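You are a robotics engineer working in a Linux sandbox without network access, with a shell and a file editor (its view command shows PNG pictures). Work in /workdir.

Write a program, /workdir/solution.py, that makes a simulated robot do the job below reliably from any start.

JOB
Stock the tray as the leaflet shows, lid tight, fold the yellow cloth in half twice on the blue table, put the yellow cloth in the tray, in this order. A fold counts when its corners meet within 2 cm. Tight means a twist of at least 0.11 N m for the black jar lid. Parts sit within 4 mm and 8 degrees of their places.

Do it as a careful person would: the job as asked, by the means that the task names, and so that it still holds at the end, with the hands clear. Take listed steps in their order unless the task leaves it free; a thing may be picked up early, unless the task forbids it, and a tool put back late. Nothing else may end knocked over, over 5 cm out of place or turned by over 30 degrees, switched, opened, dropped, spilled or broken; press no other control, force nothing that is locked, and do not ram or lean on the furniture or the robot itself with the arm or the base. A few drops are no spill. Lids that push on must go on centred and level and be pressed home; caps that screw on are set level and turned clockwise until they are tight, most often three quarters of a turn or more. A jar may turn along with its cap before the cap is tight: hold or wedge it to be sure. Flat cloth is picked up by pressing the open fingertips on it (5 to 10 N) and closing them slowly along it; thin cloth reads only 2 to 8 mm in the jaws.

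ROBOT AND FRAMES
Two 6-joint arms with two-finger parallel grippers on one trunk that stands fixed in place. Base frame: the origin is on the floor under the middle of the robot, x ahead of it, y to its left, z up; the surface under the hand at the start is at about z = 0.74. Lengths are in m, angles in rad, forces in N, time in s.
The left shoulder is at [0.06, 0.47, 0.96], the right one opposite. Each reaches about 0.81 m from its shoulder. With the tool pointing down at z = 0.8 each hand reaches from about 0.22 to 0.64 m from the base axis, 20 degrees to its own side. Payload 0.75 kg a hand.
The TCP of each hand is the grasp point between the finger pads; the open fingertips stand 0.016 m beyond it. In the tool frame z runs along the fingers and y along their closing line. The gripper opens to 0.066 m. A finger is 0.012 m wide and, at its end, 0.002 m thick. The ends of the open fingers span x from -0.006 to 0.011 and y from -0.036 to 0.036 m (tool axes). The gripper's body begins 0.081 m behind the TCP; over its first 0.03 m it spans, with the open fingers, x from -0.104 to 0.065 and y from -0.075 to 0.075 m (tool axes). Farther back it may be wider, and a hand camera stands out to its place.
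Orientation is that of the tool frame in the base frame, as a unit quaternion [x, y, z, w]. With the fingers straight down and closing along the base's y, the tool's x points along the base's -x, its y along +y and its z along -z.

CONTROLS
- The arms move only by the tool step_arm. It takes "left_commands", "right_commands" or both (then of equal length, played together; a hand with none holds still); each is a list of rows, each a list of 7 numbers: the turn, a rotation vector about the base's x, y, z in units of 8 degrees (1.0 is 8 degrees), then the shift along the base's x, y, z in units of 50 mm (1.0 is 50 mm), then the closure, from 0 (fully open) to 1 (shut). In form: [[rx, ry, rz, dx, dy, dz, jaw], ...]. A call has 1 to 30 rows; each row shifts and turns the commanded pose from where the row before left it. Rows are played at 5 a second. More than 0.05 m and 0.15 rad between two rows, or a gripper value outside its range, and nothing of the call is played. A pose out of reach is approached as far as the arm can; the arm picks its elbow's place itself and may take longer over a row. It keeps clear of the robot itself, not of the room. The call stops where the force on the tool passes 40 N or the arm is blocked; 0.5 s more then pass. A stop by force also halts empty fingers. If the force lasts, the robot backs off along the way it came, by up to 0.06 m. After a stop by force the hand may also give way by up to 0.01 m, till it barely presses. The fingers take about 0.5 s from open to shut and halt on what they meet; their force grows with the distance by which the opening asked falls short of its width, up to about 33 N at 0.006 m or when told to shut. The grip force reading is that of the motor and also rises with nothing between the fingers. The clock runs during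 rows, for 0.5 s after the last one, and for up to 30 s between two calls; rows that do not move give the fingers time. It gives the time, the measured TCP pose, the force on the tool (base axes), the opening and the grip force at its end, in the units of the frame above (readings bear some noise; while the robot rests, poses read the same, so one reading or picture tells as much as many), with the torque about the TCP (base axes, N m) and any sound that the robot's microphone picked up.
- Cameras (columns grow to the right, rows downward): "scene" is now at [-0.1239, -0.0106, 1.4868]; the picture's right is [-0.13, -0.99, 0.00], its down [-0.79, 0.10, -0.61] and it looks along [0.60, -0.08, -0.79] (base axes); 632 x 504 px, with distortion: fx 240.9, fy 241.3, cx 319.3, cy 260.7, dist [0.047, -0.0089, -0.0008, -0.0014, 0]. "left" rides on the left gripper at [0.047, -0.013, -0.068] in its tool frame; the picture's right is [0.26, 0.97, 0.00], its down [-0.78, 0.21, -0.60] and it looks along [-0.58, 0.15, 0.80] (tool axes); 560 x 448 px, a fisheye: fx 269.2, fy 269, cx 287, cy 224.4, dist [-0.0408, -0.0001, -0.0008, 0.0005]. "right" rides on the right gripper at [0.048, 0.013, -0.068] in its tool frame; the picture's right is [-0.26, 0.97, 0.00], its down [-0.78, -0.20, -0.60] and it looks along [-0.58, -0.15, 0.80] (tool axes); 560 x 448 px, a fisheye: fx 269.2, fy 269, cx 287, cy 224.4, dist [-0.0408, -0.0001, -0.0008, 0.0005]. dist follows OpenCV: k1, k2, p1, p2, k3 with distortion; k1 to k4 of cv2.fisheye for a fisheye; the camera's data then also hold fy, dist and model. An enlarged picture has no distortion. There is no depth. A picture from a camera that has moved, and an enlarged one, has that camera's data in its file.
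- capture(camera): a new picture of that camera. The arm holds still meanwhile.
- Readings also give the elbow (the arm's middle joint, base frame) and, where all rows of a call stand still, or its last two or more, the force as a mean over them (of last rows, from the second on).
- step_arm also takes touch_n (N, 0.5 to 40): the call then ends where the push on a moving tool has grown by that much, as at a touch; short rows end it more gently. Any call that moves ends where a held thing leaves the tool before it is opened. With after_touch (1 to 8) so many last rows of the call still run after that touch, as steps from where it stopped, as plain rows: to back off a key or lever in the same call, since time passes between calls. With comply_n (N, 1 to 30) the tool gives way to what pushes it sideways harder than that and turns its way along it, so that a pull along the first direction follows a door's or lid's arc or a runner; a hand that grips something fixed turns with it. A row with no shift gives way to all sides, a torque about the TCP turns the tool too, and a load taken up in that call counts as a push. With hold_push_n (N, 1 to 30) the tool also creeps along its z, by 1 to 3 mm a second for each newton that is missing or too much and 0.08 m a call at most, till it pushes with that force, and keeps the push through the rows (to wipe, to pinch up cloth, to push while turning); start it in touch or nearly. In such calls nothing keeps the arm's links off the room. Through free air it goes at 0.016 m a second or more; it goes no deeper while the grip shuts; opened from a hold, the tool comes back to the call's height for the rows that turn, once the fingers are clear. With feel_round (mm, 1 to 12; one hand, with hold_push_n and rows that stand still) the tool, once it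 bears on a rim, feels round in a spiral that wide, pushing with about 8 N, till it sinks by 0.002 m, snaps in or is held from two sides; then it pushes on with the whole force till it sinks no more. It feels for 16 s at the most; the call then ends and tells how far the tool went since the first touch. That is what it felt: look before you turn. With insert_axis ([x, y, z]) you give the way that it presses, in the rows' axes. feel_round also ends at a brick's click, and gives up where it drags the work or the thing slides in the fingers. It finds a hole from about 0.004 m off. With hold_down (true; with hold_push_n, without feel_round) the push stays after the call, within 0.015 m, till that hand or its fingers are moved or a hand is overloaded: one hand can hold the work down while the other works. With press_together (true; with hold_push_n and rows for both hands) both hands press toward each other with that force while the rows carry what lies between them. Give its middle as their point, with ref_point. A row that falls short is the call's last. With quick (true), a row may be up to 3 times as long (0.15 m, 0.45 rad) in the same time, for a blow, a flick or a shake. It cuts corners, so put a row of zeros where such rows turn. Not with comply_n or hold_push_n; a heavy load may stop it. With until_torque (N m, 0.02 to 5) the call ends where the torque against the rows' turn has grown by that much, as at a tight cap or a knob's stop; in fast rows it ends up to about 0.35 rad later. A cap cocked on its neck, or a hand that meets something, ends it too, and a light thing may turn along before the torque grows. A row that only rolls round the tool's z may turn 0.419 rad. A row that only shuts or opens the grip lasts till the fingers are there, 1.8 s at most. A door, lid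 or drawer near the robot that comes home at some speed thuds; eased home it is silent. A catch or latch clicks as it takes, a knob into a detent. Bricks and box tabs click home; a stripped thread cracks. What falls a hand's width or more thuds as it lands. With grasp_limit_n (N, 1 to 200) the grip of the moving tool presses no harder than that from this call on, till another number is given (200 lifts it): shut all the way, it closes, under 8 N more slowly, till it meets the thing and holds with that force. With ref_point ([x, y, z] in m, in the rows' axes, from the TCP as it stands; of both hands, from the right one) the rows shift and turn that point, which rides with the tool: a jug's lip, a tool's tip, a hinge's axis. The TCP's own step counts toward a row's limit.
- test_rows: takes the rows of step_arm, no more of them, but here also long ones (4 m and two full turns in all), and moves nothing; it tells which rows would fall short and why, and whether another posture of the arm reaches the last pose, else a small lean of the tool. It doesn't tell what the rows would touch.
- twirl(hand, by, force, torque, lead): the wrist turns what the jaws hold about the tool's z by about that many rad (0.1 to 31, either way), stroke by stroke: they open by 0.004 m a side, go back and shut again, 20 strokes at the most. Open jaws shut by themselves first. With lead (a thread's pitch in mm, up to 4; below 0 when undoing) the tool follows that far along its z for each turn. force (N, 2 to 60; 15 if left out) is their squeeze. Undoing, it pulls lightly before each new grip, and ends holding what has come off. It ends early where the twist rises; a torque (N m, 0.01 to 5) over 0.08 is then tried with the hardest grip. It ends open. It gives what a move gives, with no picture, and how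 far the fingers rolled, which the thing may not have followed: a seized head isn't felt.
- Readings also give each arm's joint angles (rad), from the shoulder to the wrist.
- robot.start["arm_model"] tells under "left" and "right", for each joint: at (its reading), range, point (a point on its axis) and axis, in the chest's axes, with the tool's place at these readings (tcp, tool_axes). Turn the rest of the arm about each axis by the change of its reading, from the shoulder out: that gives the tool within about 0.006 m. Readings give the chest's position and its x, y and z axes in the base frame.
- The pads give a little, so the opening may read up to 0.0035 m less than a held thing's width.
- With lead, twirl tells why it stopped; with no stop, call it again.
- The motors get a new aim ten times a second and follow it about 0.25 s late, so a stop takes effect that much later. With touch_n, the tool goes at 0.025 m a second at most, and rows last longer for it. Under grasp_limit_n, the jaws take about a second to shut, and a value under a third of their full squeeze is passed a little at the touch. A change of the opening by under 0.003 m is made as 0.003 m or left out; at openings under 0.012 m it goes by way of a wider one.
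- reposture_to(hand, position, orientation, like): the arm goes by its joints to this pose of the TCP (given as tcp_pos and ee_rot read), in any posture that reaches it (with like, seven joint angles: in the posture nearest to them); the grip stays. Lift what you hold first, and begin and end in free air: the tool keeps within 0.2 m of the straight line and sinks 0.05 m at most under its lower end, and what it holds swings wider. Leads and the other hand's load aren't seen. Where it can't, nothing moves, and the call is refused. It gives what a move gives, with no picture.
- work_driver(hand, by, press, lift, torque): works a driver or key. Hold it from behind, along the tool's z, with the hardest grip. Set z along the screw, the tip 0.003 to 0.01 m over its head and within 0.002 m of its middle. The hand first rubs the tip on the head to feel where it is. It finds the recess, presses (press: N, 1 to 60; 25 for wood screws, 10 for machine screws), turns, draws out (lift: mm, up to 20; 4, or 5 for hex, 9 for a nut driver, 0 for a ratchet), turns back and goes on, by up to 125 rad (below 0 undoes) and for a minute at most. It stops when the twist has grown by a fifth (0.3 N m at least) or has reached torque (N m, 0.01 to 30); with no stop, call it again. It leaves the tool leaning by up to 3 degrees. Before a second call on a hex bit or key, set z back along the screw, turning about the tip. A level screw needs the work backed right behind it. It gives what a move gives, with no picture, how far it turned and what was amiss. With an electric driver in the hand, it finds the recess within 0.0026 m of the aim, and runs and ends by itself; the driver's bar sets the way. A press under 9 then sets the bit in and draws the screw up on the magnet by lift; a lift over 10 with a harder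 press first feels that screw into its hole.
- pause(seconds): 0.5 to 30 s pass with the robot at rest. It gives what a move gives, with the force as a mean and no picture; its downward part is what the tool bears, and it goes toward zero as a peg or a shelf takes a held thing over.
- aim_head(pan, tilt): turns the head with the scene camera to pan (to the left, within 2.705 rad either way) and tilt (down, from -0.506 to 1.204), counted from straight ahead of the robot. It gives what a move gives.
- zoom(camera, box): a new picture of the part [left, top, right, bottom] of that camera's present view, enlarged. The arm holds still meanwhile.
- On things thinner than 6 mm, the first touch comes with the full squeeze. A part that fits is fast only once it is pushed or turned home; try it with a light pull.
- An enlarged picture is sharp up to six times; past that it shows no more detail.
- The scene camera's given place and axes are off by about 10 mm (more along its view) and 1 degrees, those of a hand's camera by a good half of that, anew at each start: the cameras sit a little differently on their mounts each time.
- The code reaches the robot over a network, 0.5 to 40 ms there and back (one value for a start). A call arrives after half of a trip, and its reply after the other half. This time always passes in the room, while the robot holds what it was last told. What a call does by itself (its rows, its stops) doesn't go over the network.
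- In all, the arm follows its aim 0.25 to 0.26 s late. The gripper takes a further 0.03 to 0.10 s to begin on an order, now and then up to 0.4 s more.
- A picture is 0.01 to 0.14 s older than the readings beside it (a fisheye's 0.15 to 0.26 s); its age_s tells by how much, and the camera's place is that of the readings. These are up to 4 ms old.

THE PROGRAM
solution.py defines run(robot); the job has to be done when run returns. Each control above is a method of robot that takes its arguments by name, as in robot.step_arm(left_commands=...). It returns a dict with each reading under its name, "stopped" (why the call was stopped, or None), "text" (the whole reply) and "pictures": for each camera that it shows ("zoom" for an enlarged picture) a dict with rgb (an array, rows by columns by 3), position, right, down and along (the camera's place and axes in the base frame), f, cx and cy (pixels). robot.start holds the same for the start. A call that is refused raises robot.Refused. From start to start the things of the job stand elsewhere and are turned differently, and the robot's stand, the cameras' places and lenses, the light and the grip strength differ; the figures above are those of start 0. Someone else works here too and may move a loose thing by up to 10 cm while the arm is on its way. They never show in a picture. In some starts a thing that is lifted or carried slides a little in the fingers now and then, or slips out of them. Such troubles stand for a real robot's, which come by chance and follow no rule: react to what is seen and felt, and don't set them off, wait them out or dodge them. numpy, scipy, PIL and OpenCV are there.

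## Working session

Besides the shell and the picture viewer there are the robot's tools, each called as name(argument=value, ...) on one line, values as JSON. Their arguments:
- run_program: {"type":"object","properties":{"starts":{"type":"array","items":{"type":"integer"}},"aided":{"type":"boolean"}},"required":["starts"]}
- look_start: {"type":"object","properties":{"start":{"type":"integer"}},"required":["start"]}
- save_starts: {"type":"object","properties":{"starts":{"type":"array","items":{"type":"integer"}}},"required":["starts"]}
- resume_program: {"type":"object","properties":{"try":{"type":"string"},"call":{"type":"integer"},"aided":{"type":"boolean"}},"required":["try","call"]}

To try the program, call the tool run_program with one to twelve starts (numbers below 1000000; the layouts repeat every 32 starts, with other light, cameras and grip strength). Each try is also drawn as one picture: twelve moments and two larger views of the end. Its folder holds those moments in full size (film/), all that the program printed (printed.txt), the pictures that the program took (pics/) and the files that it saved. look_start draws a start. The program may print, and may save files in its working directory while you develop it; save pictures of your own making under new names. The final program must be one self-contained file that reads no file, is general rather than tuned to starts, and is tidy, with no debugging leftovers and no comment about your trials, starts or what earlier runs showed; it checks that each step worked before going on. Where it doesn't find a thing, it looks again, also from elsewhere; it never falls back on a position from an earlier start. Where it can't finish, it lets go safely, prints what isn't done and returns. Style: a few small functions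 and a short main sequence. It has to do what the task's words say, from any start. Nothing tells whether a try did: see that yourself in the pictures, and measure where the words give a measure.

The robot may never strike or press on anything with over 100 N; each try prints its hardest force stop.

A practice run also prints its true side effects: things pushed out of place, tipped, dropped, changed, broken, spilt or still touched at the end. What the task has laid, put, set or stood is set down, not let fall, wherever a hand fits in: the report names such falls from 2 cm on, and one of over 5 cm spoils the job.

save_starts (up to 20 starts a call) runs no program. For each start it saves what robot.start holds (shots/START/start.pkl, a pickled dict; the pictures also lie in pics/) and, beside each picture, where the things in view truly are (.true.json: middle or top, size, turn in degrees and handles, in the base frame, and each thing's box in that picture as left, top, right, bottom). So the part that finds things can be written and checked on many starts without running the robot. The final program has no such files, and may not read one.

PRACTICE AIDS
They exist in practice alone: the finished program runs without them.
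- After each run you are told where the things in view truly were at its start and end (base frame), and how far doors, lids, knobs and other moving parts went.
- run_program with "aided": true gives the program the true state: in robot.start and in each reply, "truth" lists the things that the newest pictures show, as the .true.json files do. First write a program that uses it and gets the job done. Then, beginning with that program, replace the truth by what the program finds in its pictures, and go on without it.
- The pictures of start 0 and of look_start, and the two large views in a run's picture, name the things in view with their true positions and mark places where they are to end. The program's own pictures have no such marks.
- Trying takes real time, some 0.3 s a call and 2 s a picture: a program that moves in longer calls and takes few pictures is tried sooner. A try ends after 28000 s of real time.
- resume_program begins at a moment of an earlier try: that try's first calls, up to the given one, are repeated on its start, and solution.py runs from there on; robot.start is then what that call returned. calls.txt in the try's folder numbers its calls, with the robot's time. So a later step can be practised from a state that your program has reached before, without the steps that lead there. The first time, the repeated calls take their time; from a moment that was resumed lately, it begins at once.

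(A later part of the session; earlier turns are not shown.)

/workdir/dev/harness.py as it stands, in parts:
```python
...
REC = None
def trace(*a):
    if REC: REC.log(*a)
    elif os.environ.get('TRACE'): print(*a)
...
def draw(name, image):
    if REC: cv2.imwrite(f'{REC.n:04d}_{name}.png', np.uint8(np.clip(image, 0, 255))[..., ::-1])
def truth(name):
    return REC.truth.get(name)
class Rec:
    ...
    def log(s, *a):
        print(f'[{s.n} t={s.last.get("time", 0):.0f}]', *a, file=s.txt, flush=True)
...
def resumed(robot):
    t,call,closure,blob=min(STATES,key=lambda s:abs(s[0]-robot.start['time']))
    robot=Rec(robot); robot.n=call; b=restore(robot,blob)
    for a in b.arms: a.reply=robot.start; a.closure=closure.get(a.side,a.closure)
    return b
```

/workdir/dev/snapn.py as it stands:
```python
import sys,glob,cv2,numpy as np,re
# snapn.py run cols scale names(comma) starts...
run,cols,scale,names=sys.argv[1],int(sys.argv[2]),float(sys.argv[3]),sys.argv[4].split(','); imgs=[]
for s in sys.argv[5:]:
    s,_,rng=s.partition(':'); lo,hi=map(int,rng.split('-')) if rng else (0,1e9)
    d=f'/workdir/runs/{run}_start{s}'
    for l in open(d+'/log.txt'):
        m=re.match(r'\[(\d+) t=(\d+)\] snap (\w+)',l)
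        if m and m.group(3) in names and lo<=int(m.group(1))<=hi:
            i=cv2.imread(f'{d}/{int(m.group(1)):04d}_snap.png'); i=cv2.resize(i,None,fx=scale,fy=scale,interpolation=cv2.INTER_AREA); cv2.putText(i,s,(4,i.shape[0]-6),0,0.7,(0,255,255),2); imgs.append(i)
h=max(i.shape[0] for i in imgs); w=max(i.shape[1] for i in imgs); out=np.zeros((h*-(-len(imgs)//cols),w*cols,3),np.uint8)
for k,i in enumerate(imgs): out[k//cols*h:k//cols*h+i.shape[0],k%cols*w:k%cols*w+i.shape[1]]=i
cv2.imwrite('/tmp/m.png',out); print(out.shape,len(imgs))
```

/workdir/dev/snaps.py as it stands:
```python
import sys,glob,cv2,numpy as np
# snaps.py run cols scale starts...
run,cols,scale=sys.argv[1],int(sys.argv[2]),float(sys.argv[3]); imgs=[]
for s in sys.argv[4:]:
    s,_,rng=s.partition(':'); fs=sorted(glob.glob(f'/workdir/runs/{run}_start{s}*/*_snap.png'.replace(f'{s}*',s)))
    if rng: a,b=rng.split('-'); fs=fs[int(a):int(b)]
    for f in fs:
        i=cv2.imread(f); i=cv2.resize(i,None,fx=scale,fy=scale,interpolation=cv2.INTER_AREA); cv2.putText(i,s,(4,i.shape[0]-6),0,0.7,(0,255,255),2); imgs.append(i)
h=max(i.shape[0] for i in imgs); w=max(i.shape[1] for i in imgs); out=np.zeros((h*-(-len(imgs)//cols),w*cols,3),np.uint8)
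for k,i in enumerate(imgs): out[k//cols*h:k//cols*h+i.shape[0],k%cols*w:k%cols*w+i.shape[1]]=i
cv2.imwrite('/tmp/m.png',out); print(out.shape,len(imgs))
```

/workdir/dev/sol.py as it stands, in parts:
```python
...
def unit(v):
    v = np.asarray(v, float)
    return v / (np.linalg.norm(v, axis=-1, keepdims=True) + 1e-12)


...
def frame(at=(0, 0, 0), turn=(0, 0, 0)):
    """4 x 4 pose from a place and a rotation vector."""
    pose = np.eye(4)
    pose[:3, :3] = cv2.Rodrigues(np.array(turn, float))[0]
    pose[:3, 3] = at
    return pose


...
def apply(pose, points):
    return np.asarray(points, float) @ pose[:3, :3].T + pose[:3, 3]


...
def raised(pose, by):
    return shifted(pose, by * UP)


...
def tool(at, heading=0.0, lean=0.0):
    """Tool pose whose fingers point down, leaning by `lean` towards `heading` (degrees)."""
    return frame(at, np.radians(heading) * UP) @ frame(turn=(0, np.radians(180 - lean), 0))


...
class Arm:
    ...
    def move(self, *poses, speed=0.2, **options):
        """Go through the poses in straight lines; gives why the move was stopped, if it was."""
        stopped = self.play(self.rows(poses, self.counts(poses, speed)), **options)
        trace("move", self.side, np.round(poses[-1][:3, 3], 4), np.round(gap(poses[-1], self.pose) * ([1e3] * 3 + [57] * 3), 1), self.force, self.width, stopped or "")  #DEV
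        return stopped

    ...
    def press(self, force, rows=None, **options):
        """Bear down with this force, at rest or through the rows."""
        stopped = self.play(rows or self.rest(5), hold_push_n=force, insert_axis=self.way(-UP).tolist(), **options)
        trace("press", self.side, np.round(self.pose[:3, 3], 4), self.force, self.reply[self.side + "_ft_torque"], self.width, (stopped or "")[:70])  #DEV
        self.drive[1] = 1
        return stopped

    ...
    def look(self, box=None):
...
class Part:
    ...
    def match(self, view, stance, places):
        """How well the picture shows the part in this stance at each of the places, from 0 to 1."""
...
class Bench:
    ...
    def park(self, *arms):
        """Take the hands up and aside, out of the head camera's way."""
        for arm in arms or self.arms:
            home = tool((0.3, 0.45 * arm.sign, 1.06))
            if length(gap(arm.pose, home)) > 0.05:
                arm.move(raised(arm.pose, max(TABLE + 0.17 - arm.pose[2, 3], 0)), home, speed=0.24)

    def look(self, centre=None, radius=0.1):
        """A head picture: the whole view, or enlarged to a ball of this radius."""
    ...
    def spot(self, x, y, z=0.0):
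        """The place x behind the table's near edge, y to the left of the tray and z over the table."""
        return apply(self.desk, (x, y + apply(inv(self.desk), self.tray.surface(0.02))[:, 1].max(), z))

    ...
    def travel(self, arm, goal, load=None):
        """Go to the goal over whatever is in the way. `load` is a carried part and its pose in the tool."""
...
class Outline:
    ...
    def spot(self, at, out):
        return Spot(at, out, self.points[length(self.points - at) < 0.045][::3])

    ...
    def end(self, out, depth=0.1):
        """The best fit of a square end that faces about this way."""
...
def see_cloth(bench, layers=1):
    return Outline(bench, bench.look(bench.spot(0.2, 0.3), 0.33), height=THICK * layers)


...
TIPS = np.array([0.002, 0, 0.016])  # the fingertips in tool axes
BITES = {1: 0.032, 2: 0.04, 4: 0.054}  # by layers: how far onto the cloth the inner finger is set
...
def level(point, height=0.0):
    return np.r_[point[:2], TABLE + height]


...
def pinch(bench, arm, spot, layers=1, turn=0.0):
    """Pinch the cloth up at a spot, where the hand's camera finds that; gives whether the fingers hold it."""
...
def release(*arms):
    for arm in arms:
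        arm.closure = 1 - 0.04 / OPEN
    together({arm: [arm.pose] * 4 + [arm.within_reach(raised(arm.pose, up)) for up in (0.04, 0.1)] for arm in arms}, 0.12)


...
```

View /tmp/m.png

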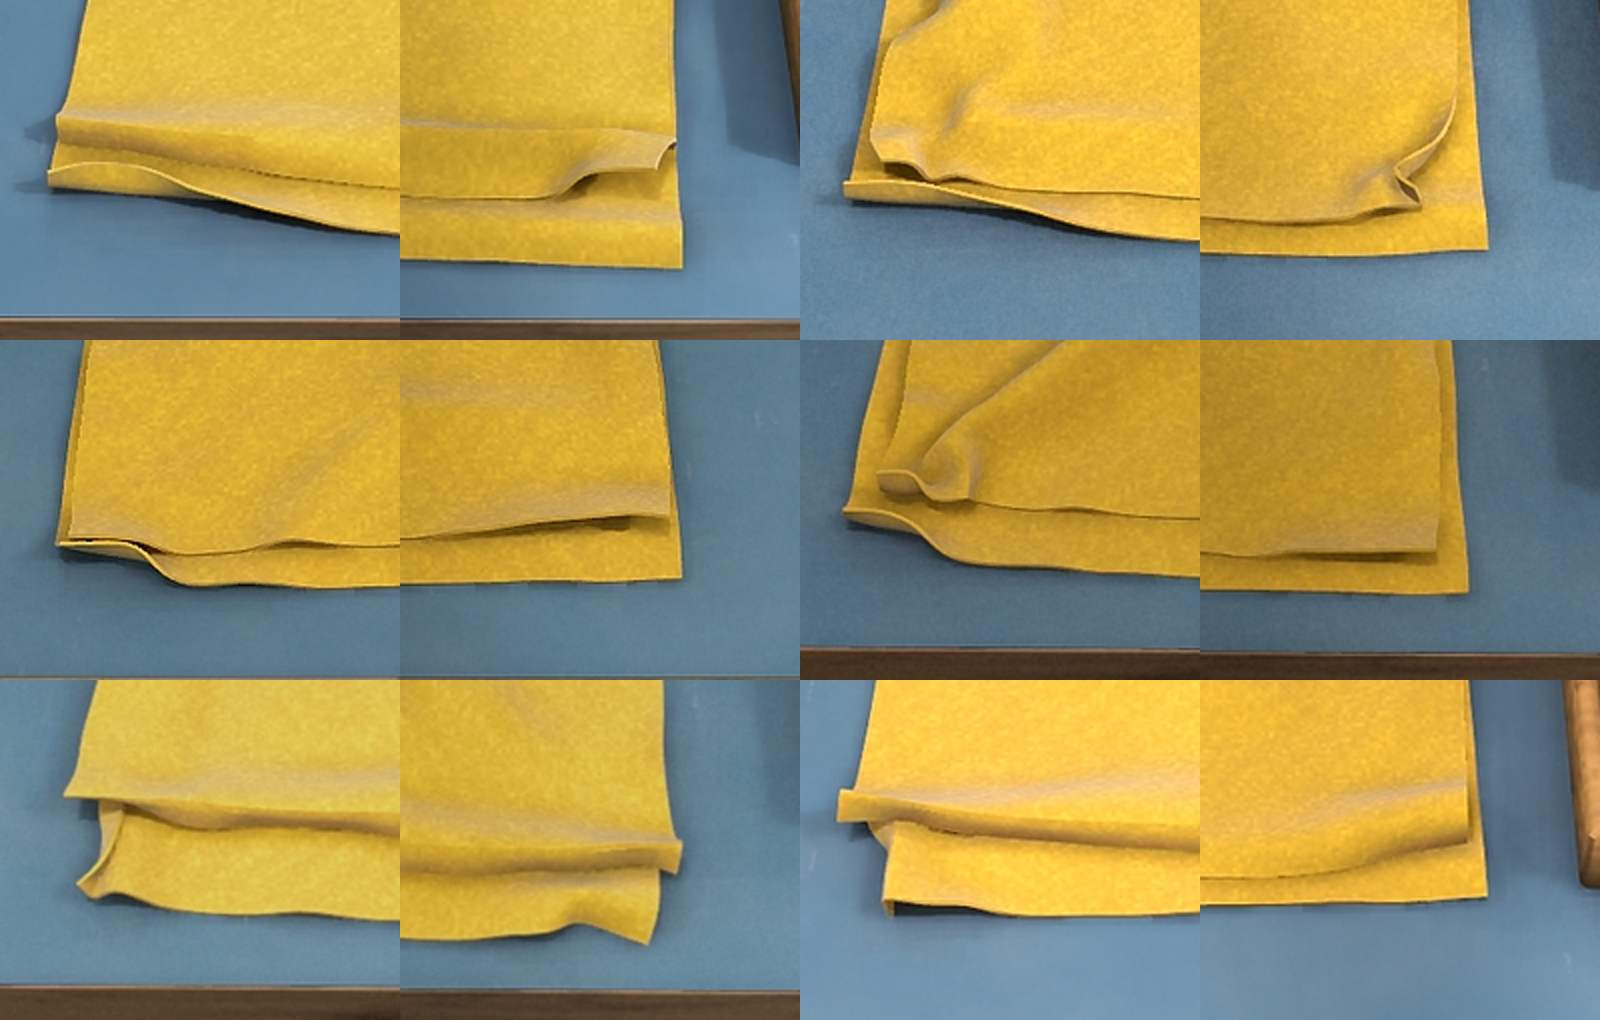

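```bash
cd /workdir && cat > exp/crease.py <<'E'
VARIANT={}
def corners(): return np.array(truth('yellow cloth')['own_corners'])
def shot(b,name,at,r=0.06):
    v=b.look(np.array(at),r); img=np.uint8(v.rgb).copy()
    cv2.putText(img,f'{REC.n} {name}',(3,25),0,0.8,(255,255,255),2,cv2.LINE_AA); draw('snap',img)
    trace('shot',name,np.round(corners()*1000).astype(int).tolist())
def poke(b,arm,at,heading,force=8):
    arm.closure=1.0
    pose=tool(level(at),heading)@frame(-TIPS)
    arm.move(raised(pose,0.035)); arm.move(raised(pose,0.006),speed=0.08); arm.press(force); arm.move(raised(pose,0.035))
def run(robot):
    b=resumed(robot); L,R=b.arms
    release(L); b.park()
    o=see_cloth(b); c=corners(); mid=c.mean(0)
    shot(b,'c1 before',c[1]); shot(b,'c0 before',c[0])
    b.travel(R,tool(level(c[1],0.06),0))
    inward=unit((mid-c[1])*[1,1,0])
    poke(b,R,c[1]+0.008*inward,0); b.park(R); shot(b,'c1 poked tip',c[1])
    b.travel(R,tool(level(c[1],0.06),0))
    for d in (0.018,0.03): poke(b,R,c[1]+d*inward,0,15)
    b.park(R); shot(b,'c1 poked more',c[1])
    # fresh places on the near edge
    o=see_cloth(b); end=o.end(-b.desk[:3,0],0.06); out=end.pose[:3,0]
    for arm,y,bite,wait in ((L,-0.148,0.016,0),(L,-0.07,0.022,0),(R,0.0,0.032,0),(R,0.07,0.012,0)):
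        BITES[1]=bite
        o=see_cloth(b); end=o.end(-b.desk[:3,0],0.06); out=end.pose[:3,0]
        at=apply(end.pose,(0,y,0)); ok=pinch(b,arm,o.spot(at,out))
        arm.move(raised(arm.pose,0.03)); trace('held',bite,arm.width)
        arm.move(raised(arm.pose,-0.043),speed=0.08)
        release(arm); b.park(arm); shot(b,f'bite {bite}',at)
    shot(b,'all',mid,0.2)
E
python3 build.py exp/crease.py 020_start6:139 && sed -n '/^\[135 /,/^\[142 /p' runs/020_start6/log.txt | cut -c1-200; sed -n 135,142p runs/020_start6/calls.txt
```

```text
[135 t=204] snap lay ([[0.51, -0.123, 0.85], [0.269, -0.116, 0.755], [0.269, 0.193, 0.741], [0.526, 0.179, 0.844]], 0.77) [259, 309, 277, 302, 412, 401] [('left', array([0.513, 0.175, 0.848]), 0.0021)
[136 t=206] move2 left [0.5824 0.1766 0.7759] [ 1.8 -0.2  1.1  0.2 -0.1 -0.1] [-13.2   5.1   2.6] 0.0021 
[136 t=206] move2 right [ 0.5753 -0.1123  0.7756] [ 1.7  1.1  0.6 -0.  -0.1  0.3] [-1.7 -0.5  2.7] 0.0019 
[137 t=209] move2 right [ 0.577  -0.1111  0.8762] [-0.6 -1.8 -6.  -0.3  0.5  0. ] [ 3.5  1.3 -5.3] 0.0399 
[138 t=212] move right [ 0.3  -0.45  1.06] [ 0.5 -0.1  4.1 -0.2 -0.9  0.1] [6.7 0.1 2.5] 0.0399 
[139 t=212] snap spread ([[0.611, -0.117, 0.754], [0.305, -0.121, 0.755], [0.301, 0.192, 0.741], [0.599, 0.178, 0.758]], 0.94) [306, 313, 299, 295, 438, 419] [('left', array([0.585, 0.174, 0.761]), 0.
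[139 t=212] step 2 0.96 end 0.318 0.01 180
[140 t=215] move2 left [0.5842 0.1764 0.877 ] [-1.7  1.6 -4.5  0.1  0.2  0.3] [ 2.9 -1.5 -4.8] 0.0401 
[141 t=219] move left [0.3112 0.182  0.846 ] [ 1.4  1.   3.7 -0.4  0.   0.3] [0.1 0.4 2.8] 0.0401 
[143 t=220] spot left [0.2992 0.184  0.742 ] [ 0. -2.  0.] 0.2
[144 t=221] move left [0.3112 0.18   0.786 ] [ 2.1 -0.4  1.6  0.1  0.2 -0.2] [0.4 0.1 3.9] 0.0401 
[145 t=222] move left [0.3112 0.18   0.7743] [ 0.5 -0.1 -0.3 -0.1 -0.4 -0.1] [ 0.7 -0.2  2.9] 0.0401 
[146 t=222] move left [0.3112 0.18   0.7675] [-0.1  0.2 -0.3  0.4  0.2  0. ] [-5.  5.  3.] 0.0401 
[147 t=223] move left [0.3112 0.18   0.7632] [ 0.8 -1.2  0.3 -0.2 -0.2 -0. ] [0.9 0.1 3.6] 0.0401 
[148 t=224] move left [0.3112 0.18   0.761 ] [-0.1 -0.6  0.6 -0.2 -0.2 -0.1] [ 0.7 -1.   3.2] 0.0401 
[149 t=225] press left [0.3121 0.1784 0.7568] [-1.5  0.8 13.6] [0.25, -0.24, 0.0] 0.0398 
[150 t=228] press left [0.3261 0.1762 0.7569] [-4.7  3.   9.5] [0.04, -0.08, -0.01] 0.0039 
[151 t=229] move left [0.3311 0.18   0.776 ] [ 3.2  3.2 -1.4 -0.   0.   0. ] [-0.1 -0.4 -5.4] 0.0027 
[153 t=230] pinch left [0.2992 0.184  0.742 ] 180 [-0. -0. -1.] width 0.0027 tips [0.3344 0.185  0.7589] truth ([[0.607, -0.118, 0.753], [0.302, -0.114, 0.756], [0.333, 0.194, 0.759], [0.606, 0.195, 0
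[154 t=234] move right [ 0.3108 -0.11    0.846 ] [ 0.9  0.2  2.3 -0.2 -0.3 -0.2] [1.4 0.5 2.2] 0.0399 
[156 t=235] spot right [ 0.2988 -0.1119  0.742 ] [0. 6. 0.] 1.4
[157 t=236] move right [ 0.3108 -0.104   0.786 ] [ 1.1 -0.5 -0.5 -0.1 -0.2 -0.1] [0.4 1.5 3.9] 0.0399 
[158 t=237] move right [ 0.3108 -0.104   0.7732] [0.4 0.5 0.  0.1 0.  0.2] [1.4 1.5 3. ] 0.0399 
[159 t=238] move right [ 0.3108 -0.104   0.7671] [-0.8 -0.7 -0.8 -0.4  0.3  0.2] [ 0.3 -0.5  2.2] 0.0399 
[160 t=238] move right [ 0.3108 -0.104   0.7623] [ 0.4  1.3  0.7  0.3 -0.1  0.1] [1.4 0.8 2.8] 0.0399 
[161 t=239] move right [ 0.3108 -0.104   0.761 ] [-0.5  1.1  0.3  0.3 -0.1 -0.1] [1.3 1.4 3.1] 0.0399 
[162 t=241] press right [ 0.3111 -0.102   0.757 ] [-3.7 -6.4 14.3] [0.04, -0.36, -0.09] 0.0396 
[163 t=243] press right [ 0.3232 -0.0994  0.757 ] [-6.7 -6.  10.6] [0.05, -0.18, 0.0] 0.0039 
[164 t=245] move right [ 0.3306 -0.104   0.776 ] [ 4.  -2.6 -3.1 -0.2  0.5 -0.2] [ 0.3  1.8 -6. ] 0.0018 
[166 t=245] pinch right [ 0.2988 -0.1119  0.742 ] 180 [ 0.  0. -1.] width 0.0018 tips [ 0.3347 -0.1085  0.7573] truth ([[0.6, -0.123, 0.753], [0.336, -0.112, 0.772], [0.335, 0.193, 0.762], [0.608, 0.1
[166 t=245] apart 0.293543628224652 dict_values([np.float64(-90.65370881437295), np.float64(89.02007201143076)])
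[167 t=247] move2 left [0.3344 0.183  0.916 ] [-0.5 -0.7 -3.   0.1 -0.1  0.1] [ 1.4 -2.1 -4.7] 0.0027 
[167 t=247] move2 right [ 0.3347 -0.1065  0.916 ] [ 0.8 -1.7 -2.  -0.2 -0.1 -0.2] [ 0.9  2.6 -5.8] 0.0018 
[168 t=249] move2 left [0.2187 0.1818 1.074 ] [-1.9  1.4  2.3  0.3  0.1 -0.5] [ 4.4 -9.3  2.8] 0.0027 
[168 t=249] move2 right [ 0.2158 -0.1077  1.074 ] [-1.6 -0.8  2.   0.4 -0.1  0.3] [ 4.  12.3  3.8] 0.0018 
[169 t=249] snap lay ([[0.19, -0.128, 0.783], [0.216, -0.116, 1.075], [0.217, 0.194, 1.061], [0.175, 0.184, 0.775]], 0.17) [293, 310, 289, 312, 426, 426] [('left', array([0.217, 0.185, 1.06 ]), 0.0027
[170 t=253] move2 left [0.5116 0.1789 0.866 ] [ 0.7 -0.2 -0.2  0.3  0.4  0.3] [-10.9   5.7   0.5] 0.0027 
[170 t=253] move2 right [ 0.5082 -0.1111  0.866 ] [ 0.   0.9  0.  -0.4  0.1 -0.4] [-11.4  -7.7   0.4] 0.0018 
[171 t=253] snap lay ([[0.272, -0.123, 0.741], [0.51, -0.115, 0.865], [0.511, 0.19, 0.849], [0.284, 0.189, 0.757]], 0.76) [268, 305, 245, 313, 408, 394] [('left', array([0.512, 0.181, 0.85 ]), 0.0027)
[172 t=253] trailing 1 0.316 0.011 178 [[-0.236, -0.15, 0.108], [-0.24, 0.143, 0.108]]
[173 t=257] move2 left [0.3084 0.1807 0.765 ] [ 3.2 -1.3  1.6 -0.6 -0.5 -0.2] [ 0.5 -0.9  2.6] 0.0027 
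[173 t=257] move2 right [ 0.3005 -0.1078  0.765 ] [2.8 0.9 1.  0.3 0.2 0.1] [2.3 0.8 2.1] 0.0018 
[174 t=257] snap held ([[0.262, -0.122, 0.741], [0.305, -0.113, 0.765], [0.311, 0.19, 0.751], [0.286, 0.189, 0.757]], 0.5) [50, 303, 26, 312, 316, 303] [('left', array([0.312, 0.181, 0.751]), 0.0027),
[175 t=260] move2 left [0.3115 0.1794 0.8666] [-2.2  2.3 -1.5  0.3  0.1  0.6] [ 0.4  0.2 -5. ] 0.0398 
[175 t=260] move2 right [ 0.3034 -0.1069  0.866 ] [-2.6 -1.5 -4.3 -0.4  0.2 -0.3] [ 0.3  0.2 -5.3] 0.0398 
[176 t=263] move left [0.3  0.45 1.06] [-1.7 -0.  -0.5 -0.2 -0.5 -0.4] [ 0.4  0.1 -3.9] 0.0398 
[177 t=266] move right [ 0.3  -0.45  1.06] [-1.  -1.2  0.8  0.  -0.1  0.3] [ 0.7  0.4 -3.9] 0.0398 
[179 t=266] snap fold1 ([[0.263, -0.122, 0.741], [0.281, -0.114, 0.766], [0.303, 0.19, 0.743], [0.286, 0.19, 0.756]], 0.5) [32, 306, 21, 313, 315, 304] []
[179 t=266] end 0.162 0.002 -95 0.506
[181 t=274] move right [ 0.3359 -0.1106  0.847 ] [ 2.3  1.2  1.9  0.2 -0.4  0. ] [-0.1  0.7  3.7] 0.0479 
[183 t=275] spot right [ 0.3365 -0.1261  0.744 ] [-1. -1.  0.] 0.6
[184 t=276] move right [ 0.3349 -0.1116  0.787 ] [ 0.5  0.4  0.7 -0.  -0.1 -0. ] [-0.1  0.8  2.6] 0.0479 
[185 t=276] move right [ 0.3349 -0.1116  0.7749] [ 0.4  0.4  1.5  0.1 -0.1 -0.1] [0.8 1.4 3.1] 0.0479 
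[186 t=277] move right [ 0.3349 -0.1116  0.7691] [-0.2  0.1  0.5  0.1 -0.1 -0.2] [1.3 0.9 2.9] 0.0479 
[187 t=278] move right [ 0.3349 -0.1116  0.7657] [-1.1 -0.5 -1.9 -0.3  0.4  0.2] [-5.2 -5.5  2.8] 0.0479 
[188 t=279] move right [ 0.3349 -0.1116  0.762 ] [ 1.   1.9  1.2  0.5 -0.2  0. ] [0.9 1.7 2.8] 0.0479 
[189 t=280] press right [ 0.3359 -0.1099  0.757 ] [-3.6 -3.9 18.4] [-0.69, 0.28, -0.06] 0.0485 
[190 t=283] press right [ 0.3424 -0.0898  0.7571] [-4.6 -8.2 10. ] [0.17, -0.09, -0.06] 0.009 
[191 t=284] move right [ 0.337  -0.0875  0.777 ] [-3.9  0.5 -5.1 -0.6  0.4  0.3] [ 0.3 -0.2 -6.1] 0.0075 
[193 t=285] pinch right [ 0.3365 -0.1261  0.744 ] -95 [ 0.    0.04 -1.  ] width 0.0075 tips [ 0.3352 -0.0864  0.7561] truth ([[0.276, -0.121, 0.741], [0.279, -0.111, 0.762], [0.303, 0.182, 0.743], [0.
[194 t=286] move2 right [ 0.3333 -0.0859  0.916 ] [-1.  -1.5 -1.3 -0.1  0.2  0.2] [ 0.9  1.7 -3.9] 0.0075 
[195 t=290] move2 right [ 0.2164 -0.0427  1.066 ] [-2.9  1.7  1.6  0.2 -0.3 -0. ] [ 4.  12.1  3.5] 0.0044 
[196 t=290] snap lay ([[0.182, -0.033, 1.018], [0.182, 0.002, 1.047], [0.224, 0.024, 0.772], [0.217, 0.012, 0.762]], 0.08) [45, 279, 17, 262, 256, 287] [('right', array([ 0.214, -0.043,  1.052]), 0.00
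[197 t=294] move2 right [ 0.4984 -0.0484  0.8658] [ 2.7 -0.3  1.4 -0.1  0.5 -0.5] [-6.8 -5.   1.8] 0.0044 
[198 t=294] snap lay ([[0.473, -0.028, 0.817], [0.466, -0.005, 0.873], [0.284, 0.032, 0.752], [0.273, 0.027, 0.744]], 0.36) [61, 222, 14, 220, 209, 234] [('right', array([ 0.504, -0.048,  0.851]), 0.0
[199 t=294] trailing 2 0.155 0.01 -179 [[-0.23, 0.013, 0.107]]
[200 t=298] move2 right [ 0.3139 -0.0377  0.77  ] [ 1.2  1.3  0.8  0.6 -0.2  0.3] [1.5 0.5 3.2] 0.0044 
[201 t=298] snap held ([[0.314, -0.016, 0.744], [0.287, 0.017, 0.76], [0.286, 0.033, 0.752], [0.276, 0.027, 0.744]], 0.26) [46, 18, 14, 57, 57, 22] [('right', array([ 0.315, -0.038,  0.755]), 0.0044)]
[202 t=300] move2 right [ 0.3151 -0.0364  0.8708] [-2.5 -2.4 -4.1 -0.5  0.3 -0.4] [ 1.   1.5 -5.5] 0.0404 
[203 t=304] move right [ 0.3  -0.45  1.06] [ 0.   1.4  2.4  0.  -0.1  0.2] [ 2.3  0.7 -4.7] 0.0404 
[205 t=304] snap fold2 ([[0.314, -0.016, 0.744], [0.291, 0.027, 0.766], [0.286, 0.033, 0.752], [0.276, 0.027, 0.744]], 0.26) [53, 16, 14, 57, 57, 27] []
[205 t=304] end 0.158 0.006 -2 0.252
[206 t=309] move right [ 0.4163 -0.039   0.8489] [ 0.5 -1.1  1.5 -0.  -0.1  0.3] [ -9.7 -11.3   0.1] 0.0624 
[208 t=309] spot right [ 0.4376 -0.0416  0.748 ] [-1.  0.  0.] 1.1
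[209 t=311] move right [ 0.4153 -0.039   0.7889] [ 0.9  0.3  3.2  0.1 -0.1 -0. ] [-0.4  0.8  2.7] 0.0624 
[210 t=311] move right [ 0.4153 -0.039   0.778 ] [ 0.7  0.5 -0.4  0.1 -0.  -0.1] [ 1.8 -0.4  3.1] 0.0624 
[211 t=312] move right [ 0.4153 -0.039   0.7708] [-0.   0.2  0.1  0.2 -0.1 -0.2] [0.8 0.5 2.8] 0.0624 
[212 t=313] move right [ 0.4153 -0.039   0.7668] [ 0.1  0.4 -2.3 -0.3  0.2  0.1] [ -9.5 -12.5   1.7] 0.0624 
[213 t=314] press right [ 0.4162 -0.0383  0.7587] [-11.3 -13.3  13.3] [-0.22, -0.12, -0.12] 0.0614 
[214 t=317] press right [ 0.4016 -0.039   0.7579] [11.1  9.  11.1] [-0.31, 0.14, 0.09] 0.0083 
[215 t=319] move right [ 0.3846 -0.0382  0.7789] [-18.2  -0.7 -12.5  -1.7   1.7   0.9] [ 9.8 12.8 -5.2] 0.003 
[217 t=319] pinch right [ 0.4376 -0.0416  0.748 ] -2 [-0.1  0.  -1. ] width 0.003 tips [ 0.3644 -0.0414  0.7508] truth ([[0.284, -0.015, 0.744], [0.263, 0.032, 0.763], [0.26, 0.037, 0.751], [0.249, 0.
[218 t=324] move2 right [ 0.3395 -0.2791  0.942 ] [ 0.3 -0.3  1.6  0.3 -0.2 -0.5] [ 7.1  4.9 -0.2] 0.003 
[219 t=324] snap hang ([[0.346, -0.241, 0.806], [0.326, -0.21, 0.819], [0.38, -0.247, 0.788], [0.368, -0.247, 0.789]], 0.09) [39, 72, 12, 28, 39, 64] [('right', array([ 0.34 , -0.281,  0.928]), 0.003)
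[220 t=328] move2 right [ 0.4495 -0.2796  0.777 ] [-1.2  1.4  0.1 -0.2  0.1  0. ] [-7.7 -2.3  3.3] 0.003 
[221 t=330] move2 right [ 0.4483 -0.2782  0.8771] [ 0.2 -0.7  0.1  0.  -0.1  0.6] [ 1.1  1.7 -4.8] 0.04 
[222 t=333] move right [ 0.3  -0.45  1.06] [ 0.2  0.1 -1.2  0.2 -0.7  0.1] [ 3.9  0.3 -1.4] 0.04 
[223 t=333] snap end ([[0.343, -0.214, 0.759], [0.34, -0.22, 0.786], [0.373, -0.217, 0.747], [0.362, -0.22, 0.747]], 0.22) [28, 51, 11, 23, 32, 45] []
135 204.2 s zoom
136 206.0 s step_arm
137 208.6 s step_arm
138 211.7 s step_arm
139 211.7 s zoom
140 214.7 s step_arm
141 219.2 s step_arm
142 220.0 s step_arm
```

resume_program(try="020_start6", call=139, aided=true)

```text
start 6: the program ran to its end; ended at 338 s after 101 calls; force stops 0; side effects: trial jar on the floor; trial lid on the floor; trial stick on the floor; trial spray on the floor; trial roller on the floor; picture: runs/021_start6/film.png
truly, at the start (base frame, m): white tester jar middle [0.568, -0.085, 0.766], turned 90.0 degrees; tester spray middle [0.434, 0.092, 0.779], turned -26.0 degrees; orange roll-on middle [0.378, 0.063, 0.775], turned 120.0 degrees; massage stick middle [0.479, -0.067, 0.749], turned -75.0 degrees; black jar lid middle [0.475, 0.018, 0.747], turned -103.0 degrees; yellow cloth middle [0.518, 0.277, 0.756], its own corners [[0.502, 0.188, 0.743], [0.412, 0.301, 0.765], [0.566, 0.277, 0.767], [0.656, 0.215, 0.742]], 31% lying open; blue table top [0.546, 0.018, 0.74], turned 90.0 degrees; tray top [0.416, -0.282, 0.746], turned -90.0 degrees; wooden tray middle [0.45, -0.282, 0.755], turned -90.0 degrees
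truly, at the end (base frame, m): orange roll-on middle [0.566, 0.103, 0.01], turned -50.0 degrees; black jar lid middle [-0.215, -2.12, 0.007], turned 145.0 degrees; yellow cloth middle [0.452, 0.047, 0.743], its own corners [[0.596, -0.116, 0.753], [0.297, -0.066, 0.753], [0.291, 0.192, 0.748], [0.598, 0.198, 0.741]], 89% lying open; blue table top [0.546, 0.018, 0.74], turned 90.0 degrees; tray top [0.416, -0.282, 0.746], turned -90.0 degrees; spray carton middle [0.346, -0.56, 0.756], turned -6.0 degrees; soap middle [0.461, -0.56, 0.75], turned -6.0 degrees; wooden tray middle [0.45, -0.282, 0.755], turned -90.0 degrees; red coupling middle [0.516, 0.572, 0.748], turned 90.0 degrees; gift box inner wall middle [0.446, -0.673, 0.741], turned to -0.0 degrees (shut 90.0, open 0.0); balm tin middle [0.551, -0.565, 0.749], turned -90.0 degrees; gift box right front ear middle [0.326, -0.726, 0.741], turned to -0.0 degrees (shut 90.0, open 0.0); blue coupling middle [0.461, 0.672, 0.748], turned 90.0 degrees; gift box wall top middle [0.446, -0.7, 0.741], turned to -0.0 degrees (shut 90.0, open 0.0); gift box front wall middle [0.446, -0.727, 0.741], turned to -0.0 degrees (shut 90.0, open 0.0)
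truly, parts that move: gift box inner wall turns from 90 (shut) to 0 (open) degrees: -0 at the start, -0 to -0 on the way, -0 at the end; gift box right front ear turns from 90 (shut) to 0 (open) degrees: -0 at the start, -0 to -0 on the way, -0 at the end; gift box wall top turns from 90 (shut) to 0 (open) degrees: -0 at the start, -0 to -0 on the way, -0 at the end; gift box front wall turns from 90 (shut) to 0 (open) degrees: -0 at the start, -0 to -0 on the way, -0 at the end
```

```bash
cd /workdir && grep -E "shot|held|pinch" runs/021_start6/log.txt | cut -c1-220; python3 dev/snaps.py 021 3 0.8 6
```

```text
[143 t=217] shot c1 before [[609, -119, 753], [305, -121, 755], [300, 192, 741], [609, 188, 741]]
[144 t=217] shot c0 before [[609, -119, 753], [305, -121, 755], [300, 192, 741], [609, 188, 741]]
[151 t=229] shot c1 poked tip [[609, -119, 753], [304, -123, 752], [300, 192, 741], [609, 188, 741]]
[162 t=243] shot c1 poked more [[609, -119, 753], [304, -122, 751], [300, 192, 741], [609, 188, 741]]
[177 t=259] pinch left [0.2991 0.1836 0.742 ] 180 [-0. -0. -1.] width 0.002 tips [0.3174 0.1878 0.7582] truth ([[0.604, -0.115, 0.753], [0.298, -0.109, 0.751], [0.316, 0.195, 0.759], [0.596, 0.199, 0.741]], 0.94)
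[178 t=260] held 0.016 0.002
[182 t=266] shot bite 0.016 [[601, -115, 753], [296, -100, 751], [299, 194, 754], [596, 199, 741]]
[197 t=283] pinch left [0.304  0.1176 0.742 ] 177 [-0. -0. -1.] width 0.0015 tips [0.329  0.1129 0.7568] truth ([[0.597, -0.115, 0.753], [0.293, -0.087, 0.752], [0.292, 0.19, 0.751], [0.597, 0.199, 0.741]], 0.91)
[198 t=284] held 0.022 0.0015
[202 t=291] shot bite 0.022 [[597, -115, 753], [295, -80, 751], [294, 188, 753], [597, 198, 741]]
[216 t=307] pinch right [0.3012 0.0545 0.742 ] 178 [ 0.01  0.17 -0.98] width 0.0018 tips [0.338  0.0457 0.7508] truth ([[0.594, -0.116, 0.753], [0.295, -0.066, 0.753], [0.291, 0.193, 0.746], [0.598, 0.198, 0.741]], 0.89)
[217 t=308] held 0.032 0.0018
[221 t=315] shot bite 0.032 [[596, -116, 753], [297, -67, 752], [291, 192, 747], [598, 198, 741]]
[234 t=330] pinch right [ 0.3006 -0.0141  0.742 ] -178 [-0.  0. -1.] width 0.0 tips [ 0.3162 -0.0183  0.7527] truth ([[0.596, -0.116, 0.753], [0.297, -0.066, 0.753], [0.291, 0.192, 0.748], [0.598, 0.198, 0.741]], 0.89)
[235 t=331] held 0.012 0.0
[239 t=338] shot bite 0.012 [[596, -116, 753], [297, -66, 753], [291, 192, 748], [598, 198, 741]]
[240 t=338] shot all [[596, -116, 753], [297, -66, 753], [291, 192, 748], [598, 198, 741]]
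(1209, 1518, 3) 9
```

View /tmp/m.png

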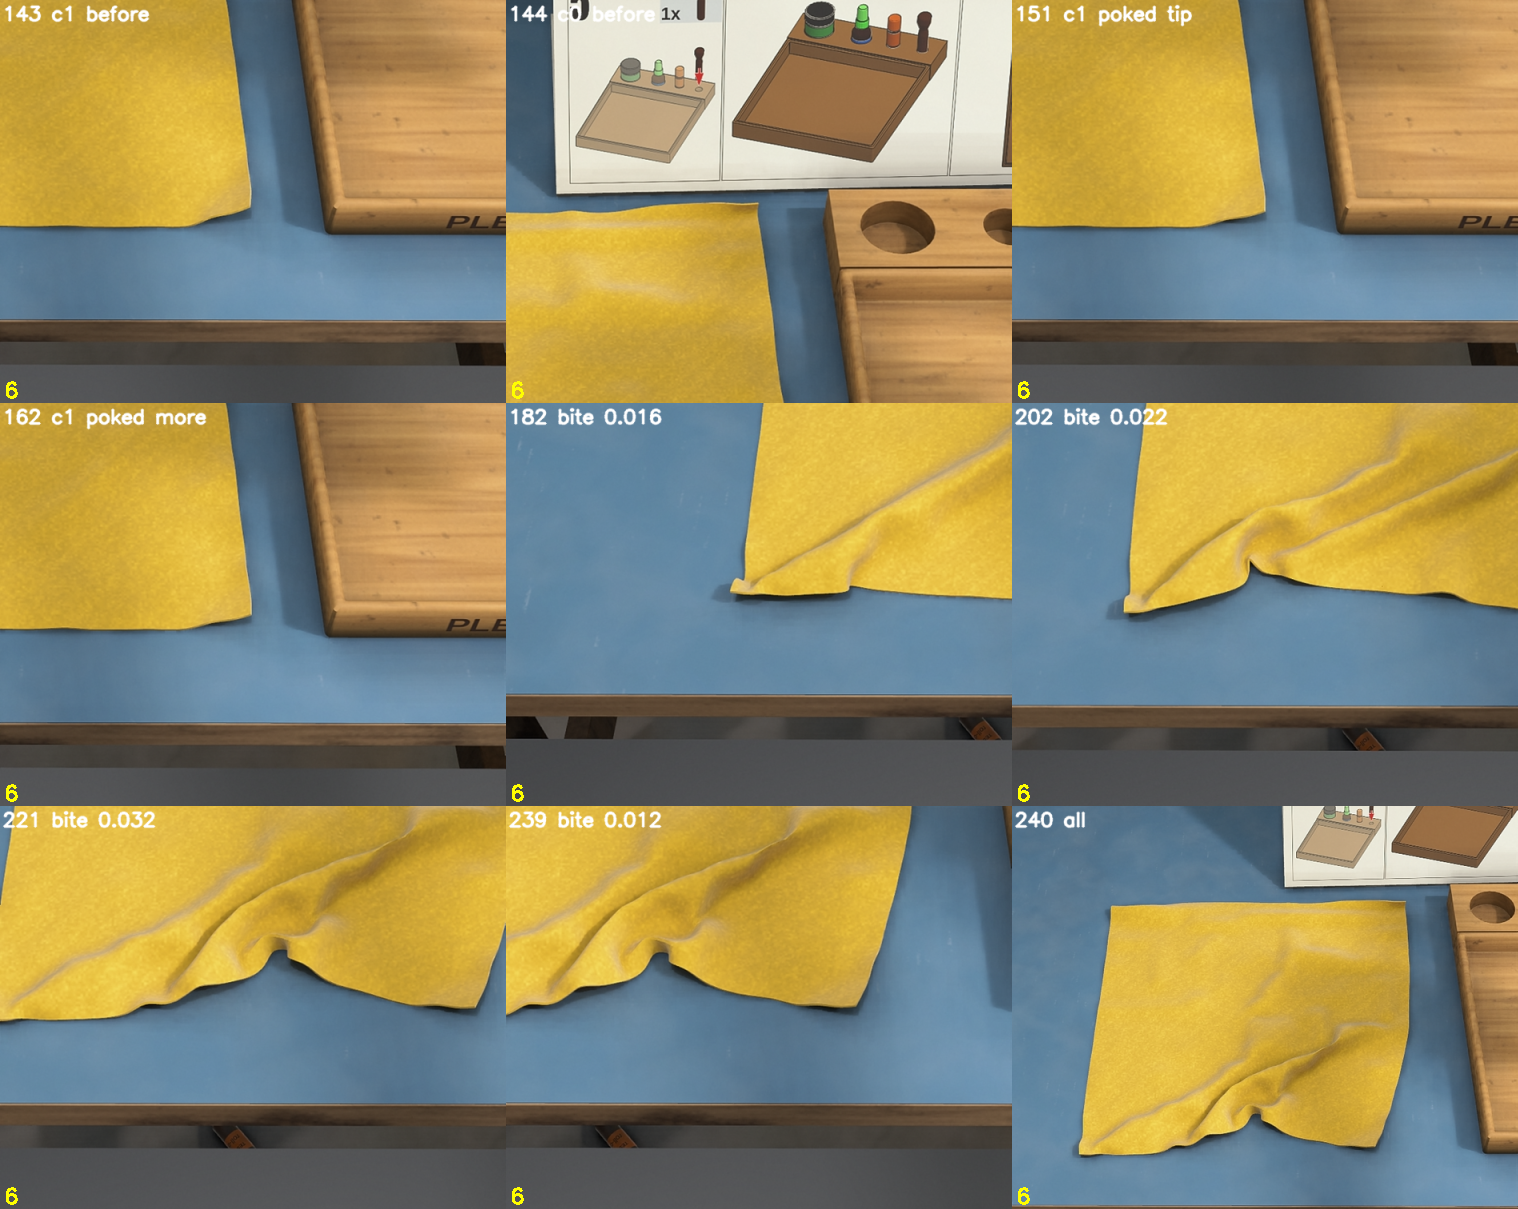

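```bash
cd /workdir && python3 - <<'E'
import re,glob,numpy as np,collections
num=lambda s:np.array([float(x) for x in re.findall(r'-?\d+\.?\d*(?:e-?\d+)?',s)])
st=collections.defaultdict(list)
for f in sorted(glob.glob('runs/020_start*/log.txt')):
    for l in open(f):
        m=re.match(r'\[(\d+) t=(\d+)\] pinch (\w+) (\[.*?\]) (\S+) (\[.*?\]) width (\S+)',l)
        if m: st[m.group(3),int(round(np.degrees(np.arccos(-num(m.group(6))[2]))/10)*10)].append(int(float(m.group(7))*1e4))
for k in sorted(st): print(k,sorted(st[k]))
E
python3 dev/snapn.py 020 5 0.56 spread 5 22
```

```text
('left', 0) [15, 19, 20, 20, 20, 20, 20, 20, 21, 22, 22, 22, 23, 23, 23, 25, 25, 25, 25, 25, 26, 27, 27, 27, 27, 27, 27, 27, 31, 31, 31, 32, 32, 72, 74, 84, 90, 92]
('left', 10) [23, 28]
('left', 20) [19, 22, 25, 32, 82]
('left', 30) [27, 31]
('right', 0) [15, 16, 18, 19, 20, 20, 21, 22, 22, 23, 23, 25, 25, 26, 27, 27, 28, 28, 28, 28, 30, 31, 33, 34, 41, 45, 47, 64, 64, 70, 75, 77, 77, 78, 81, 85, 90, 451]
('right', 10) [17, 20, 22, 23, 23, 25, 27, 27, 28, 28, 31, 32, 35]
('right', 20) [19, 20, 20, 23, 23, 25, 26, 27, 75]
('right', 30) [23, 23, 25, 50]
('right', 40) [20, 23, 25, 81, 90]
(1692, 1770, 3) 28
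```

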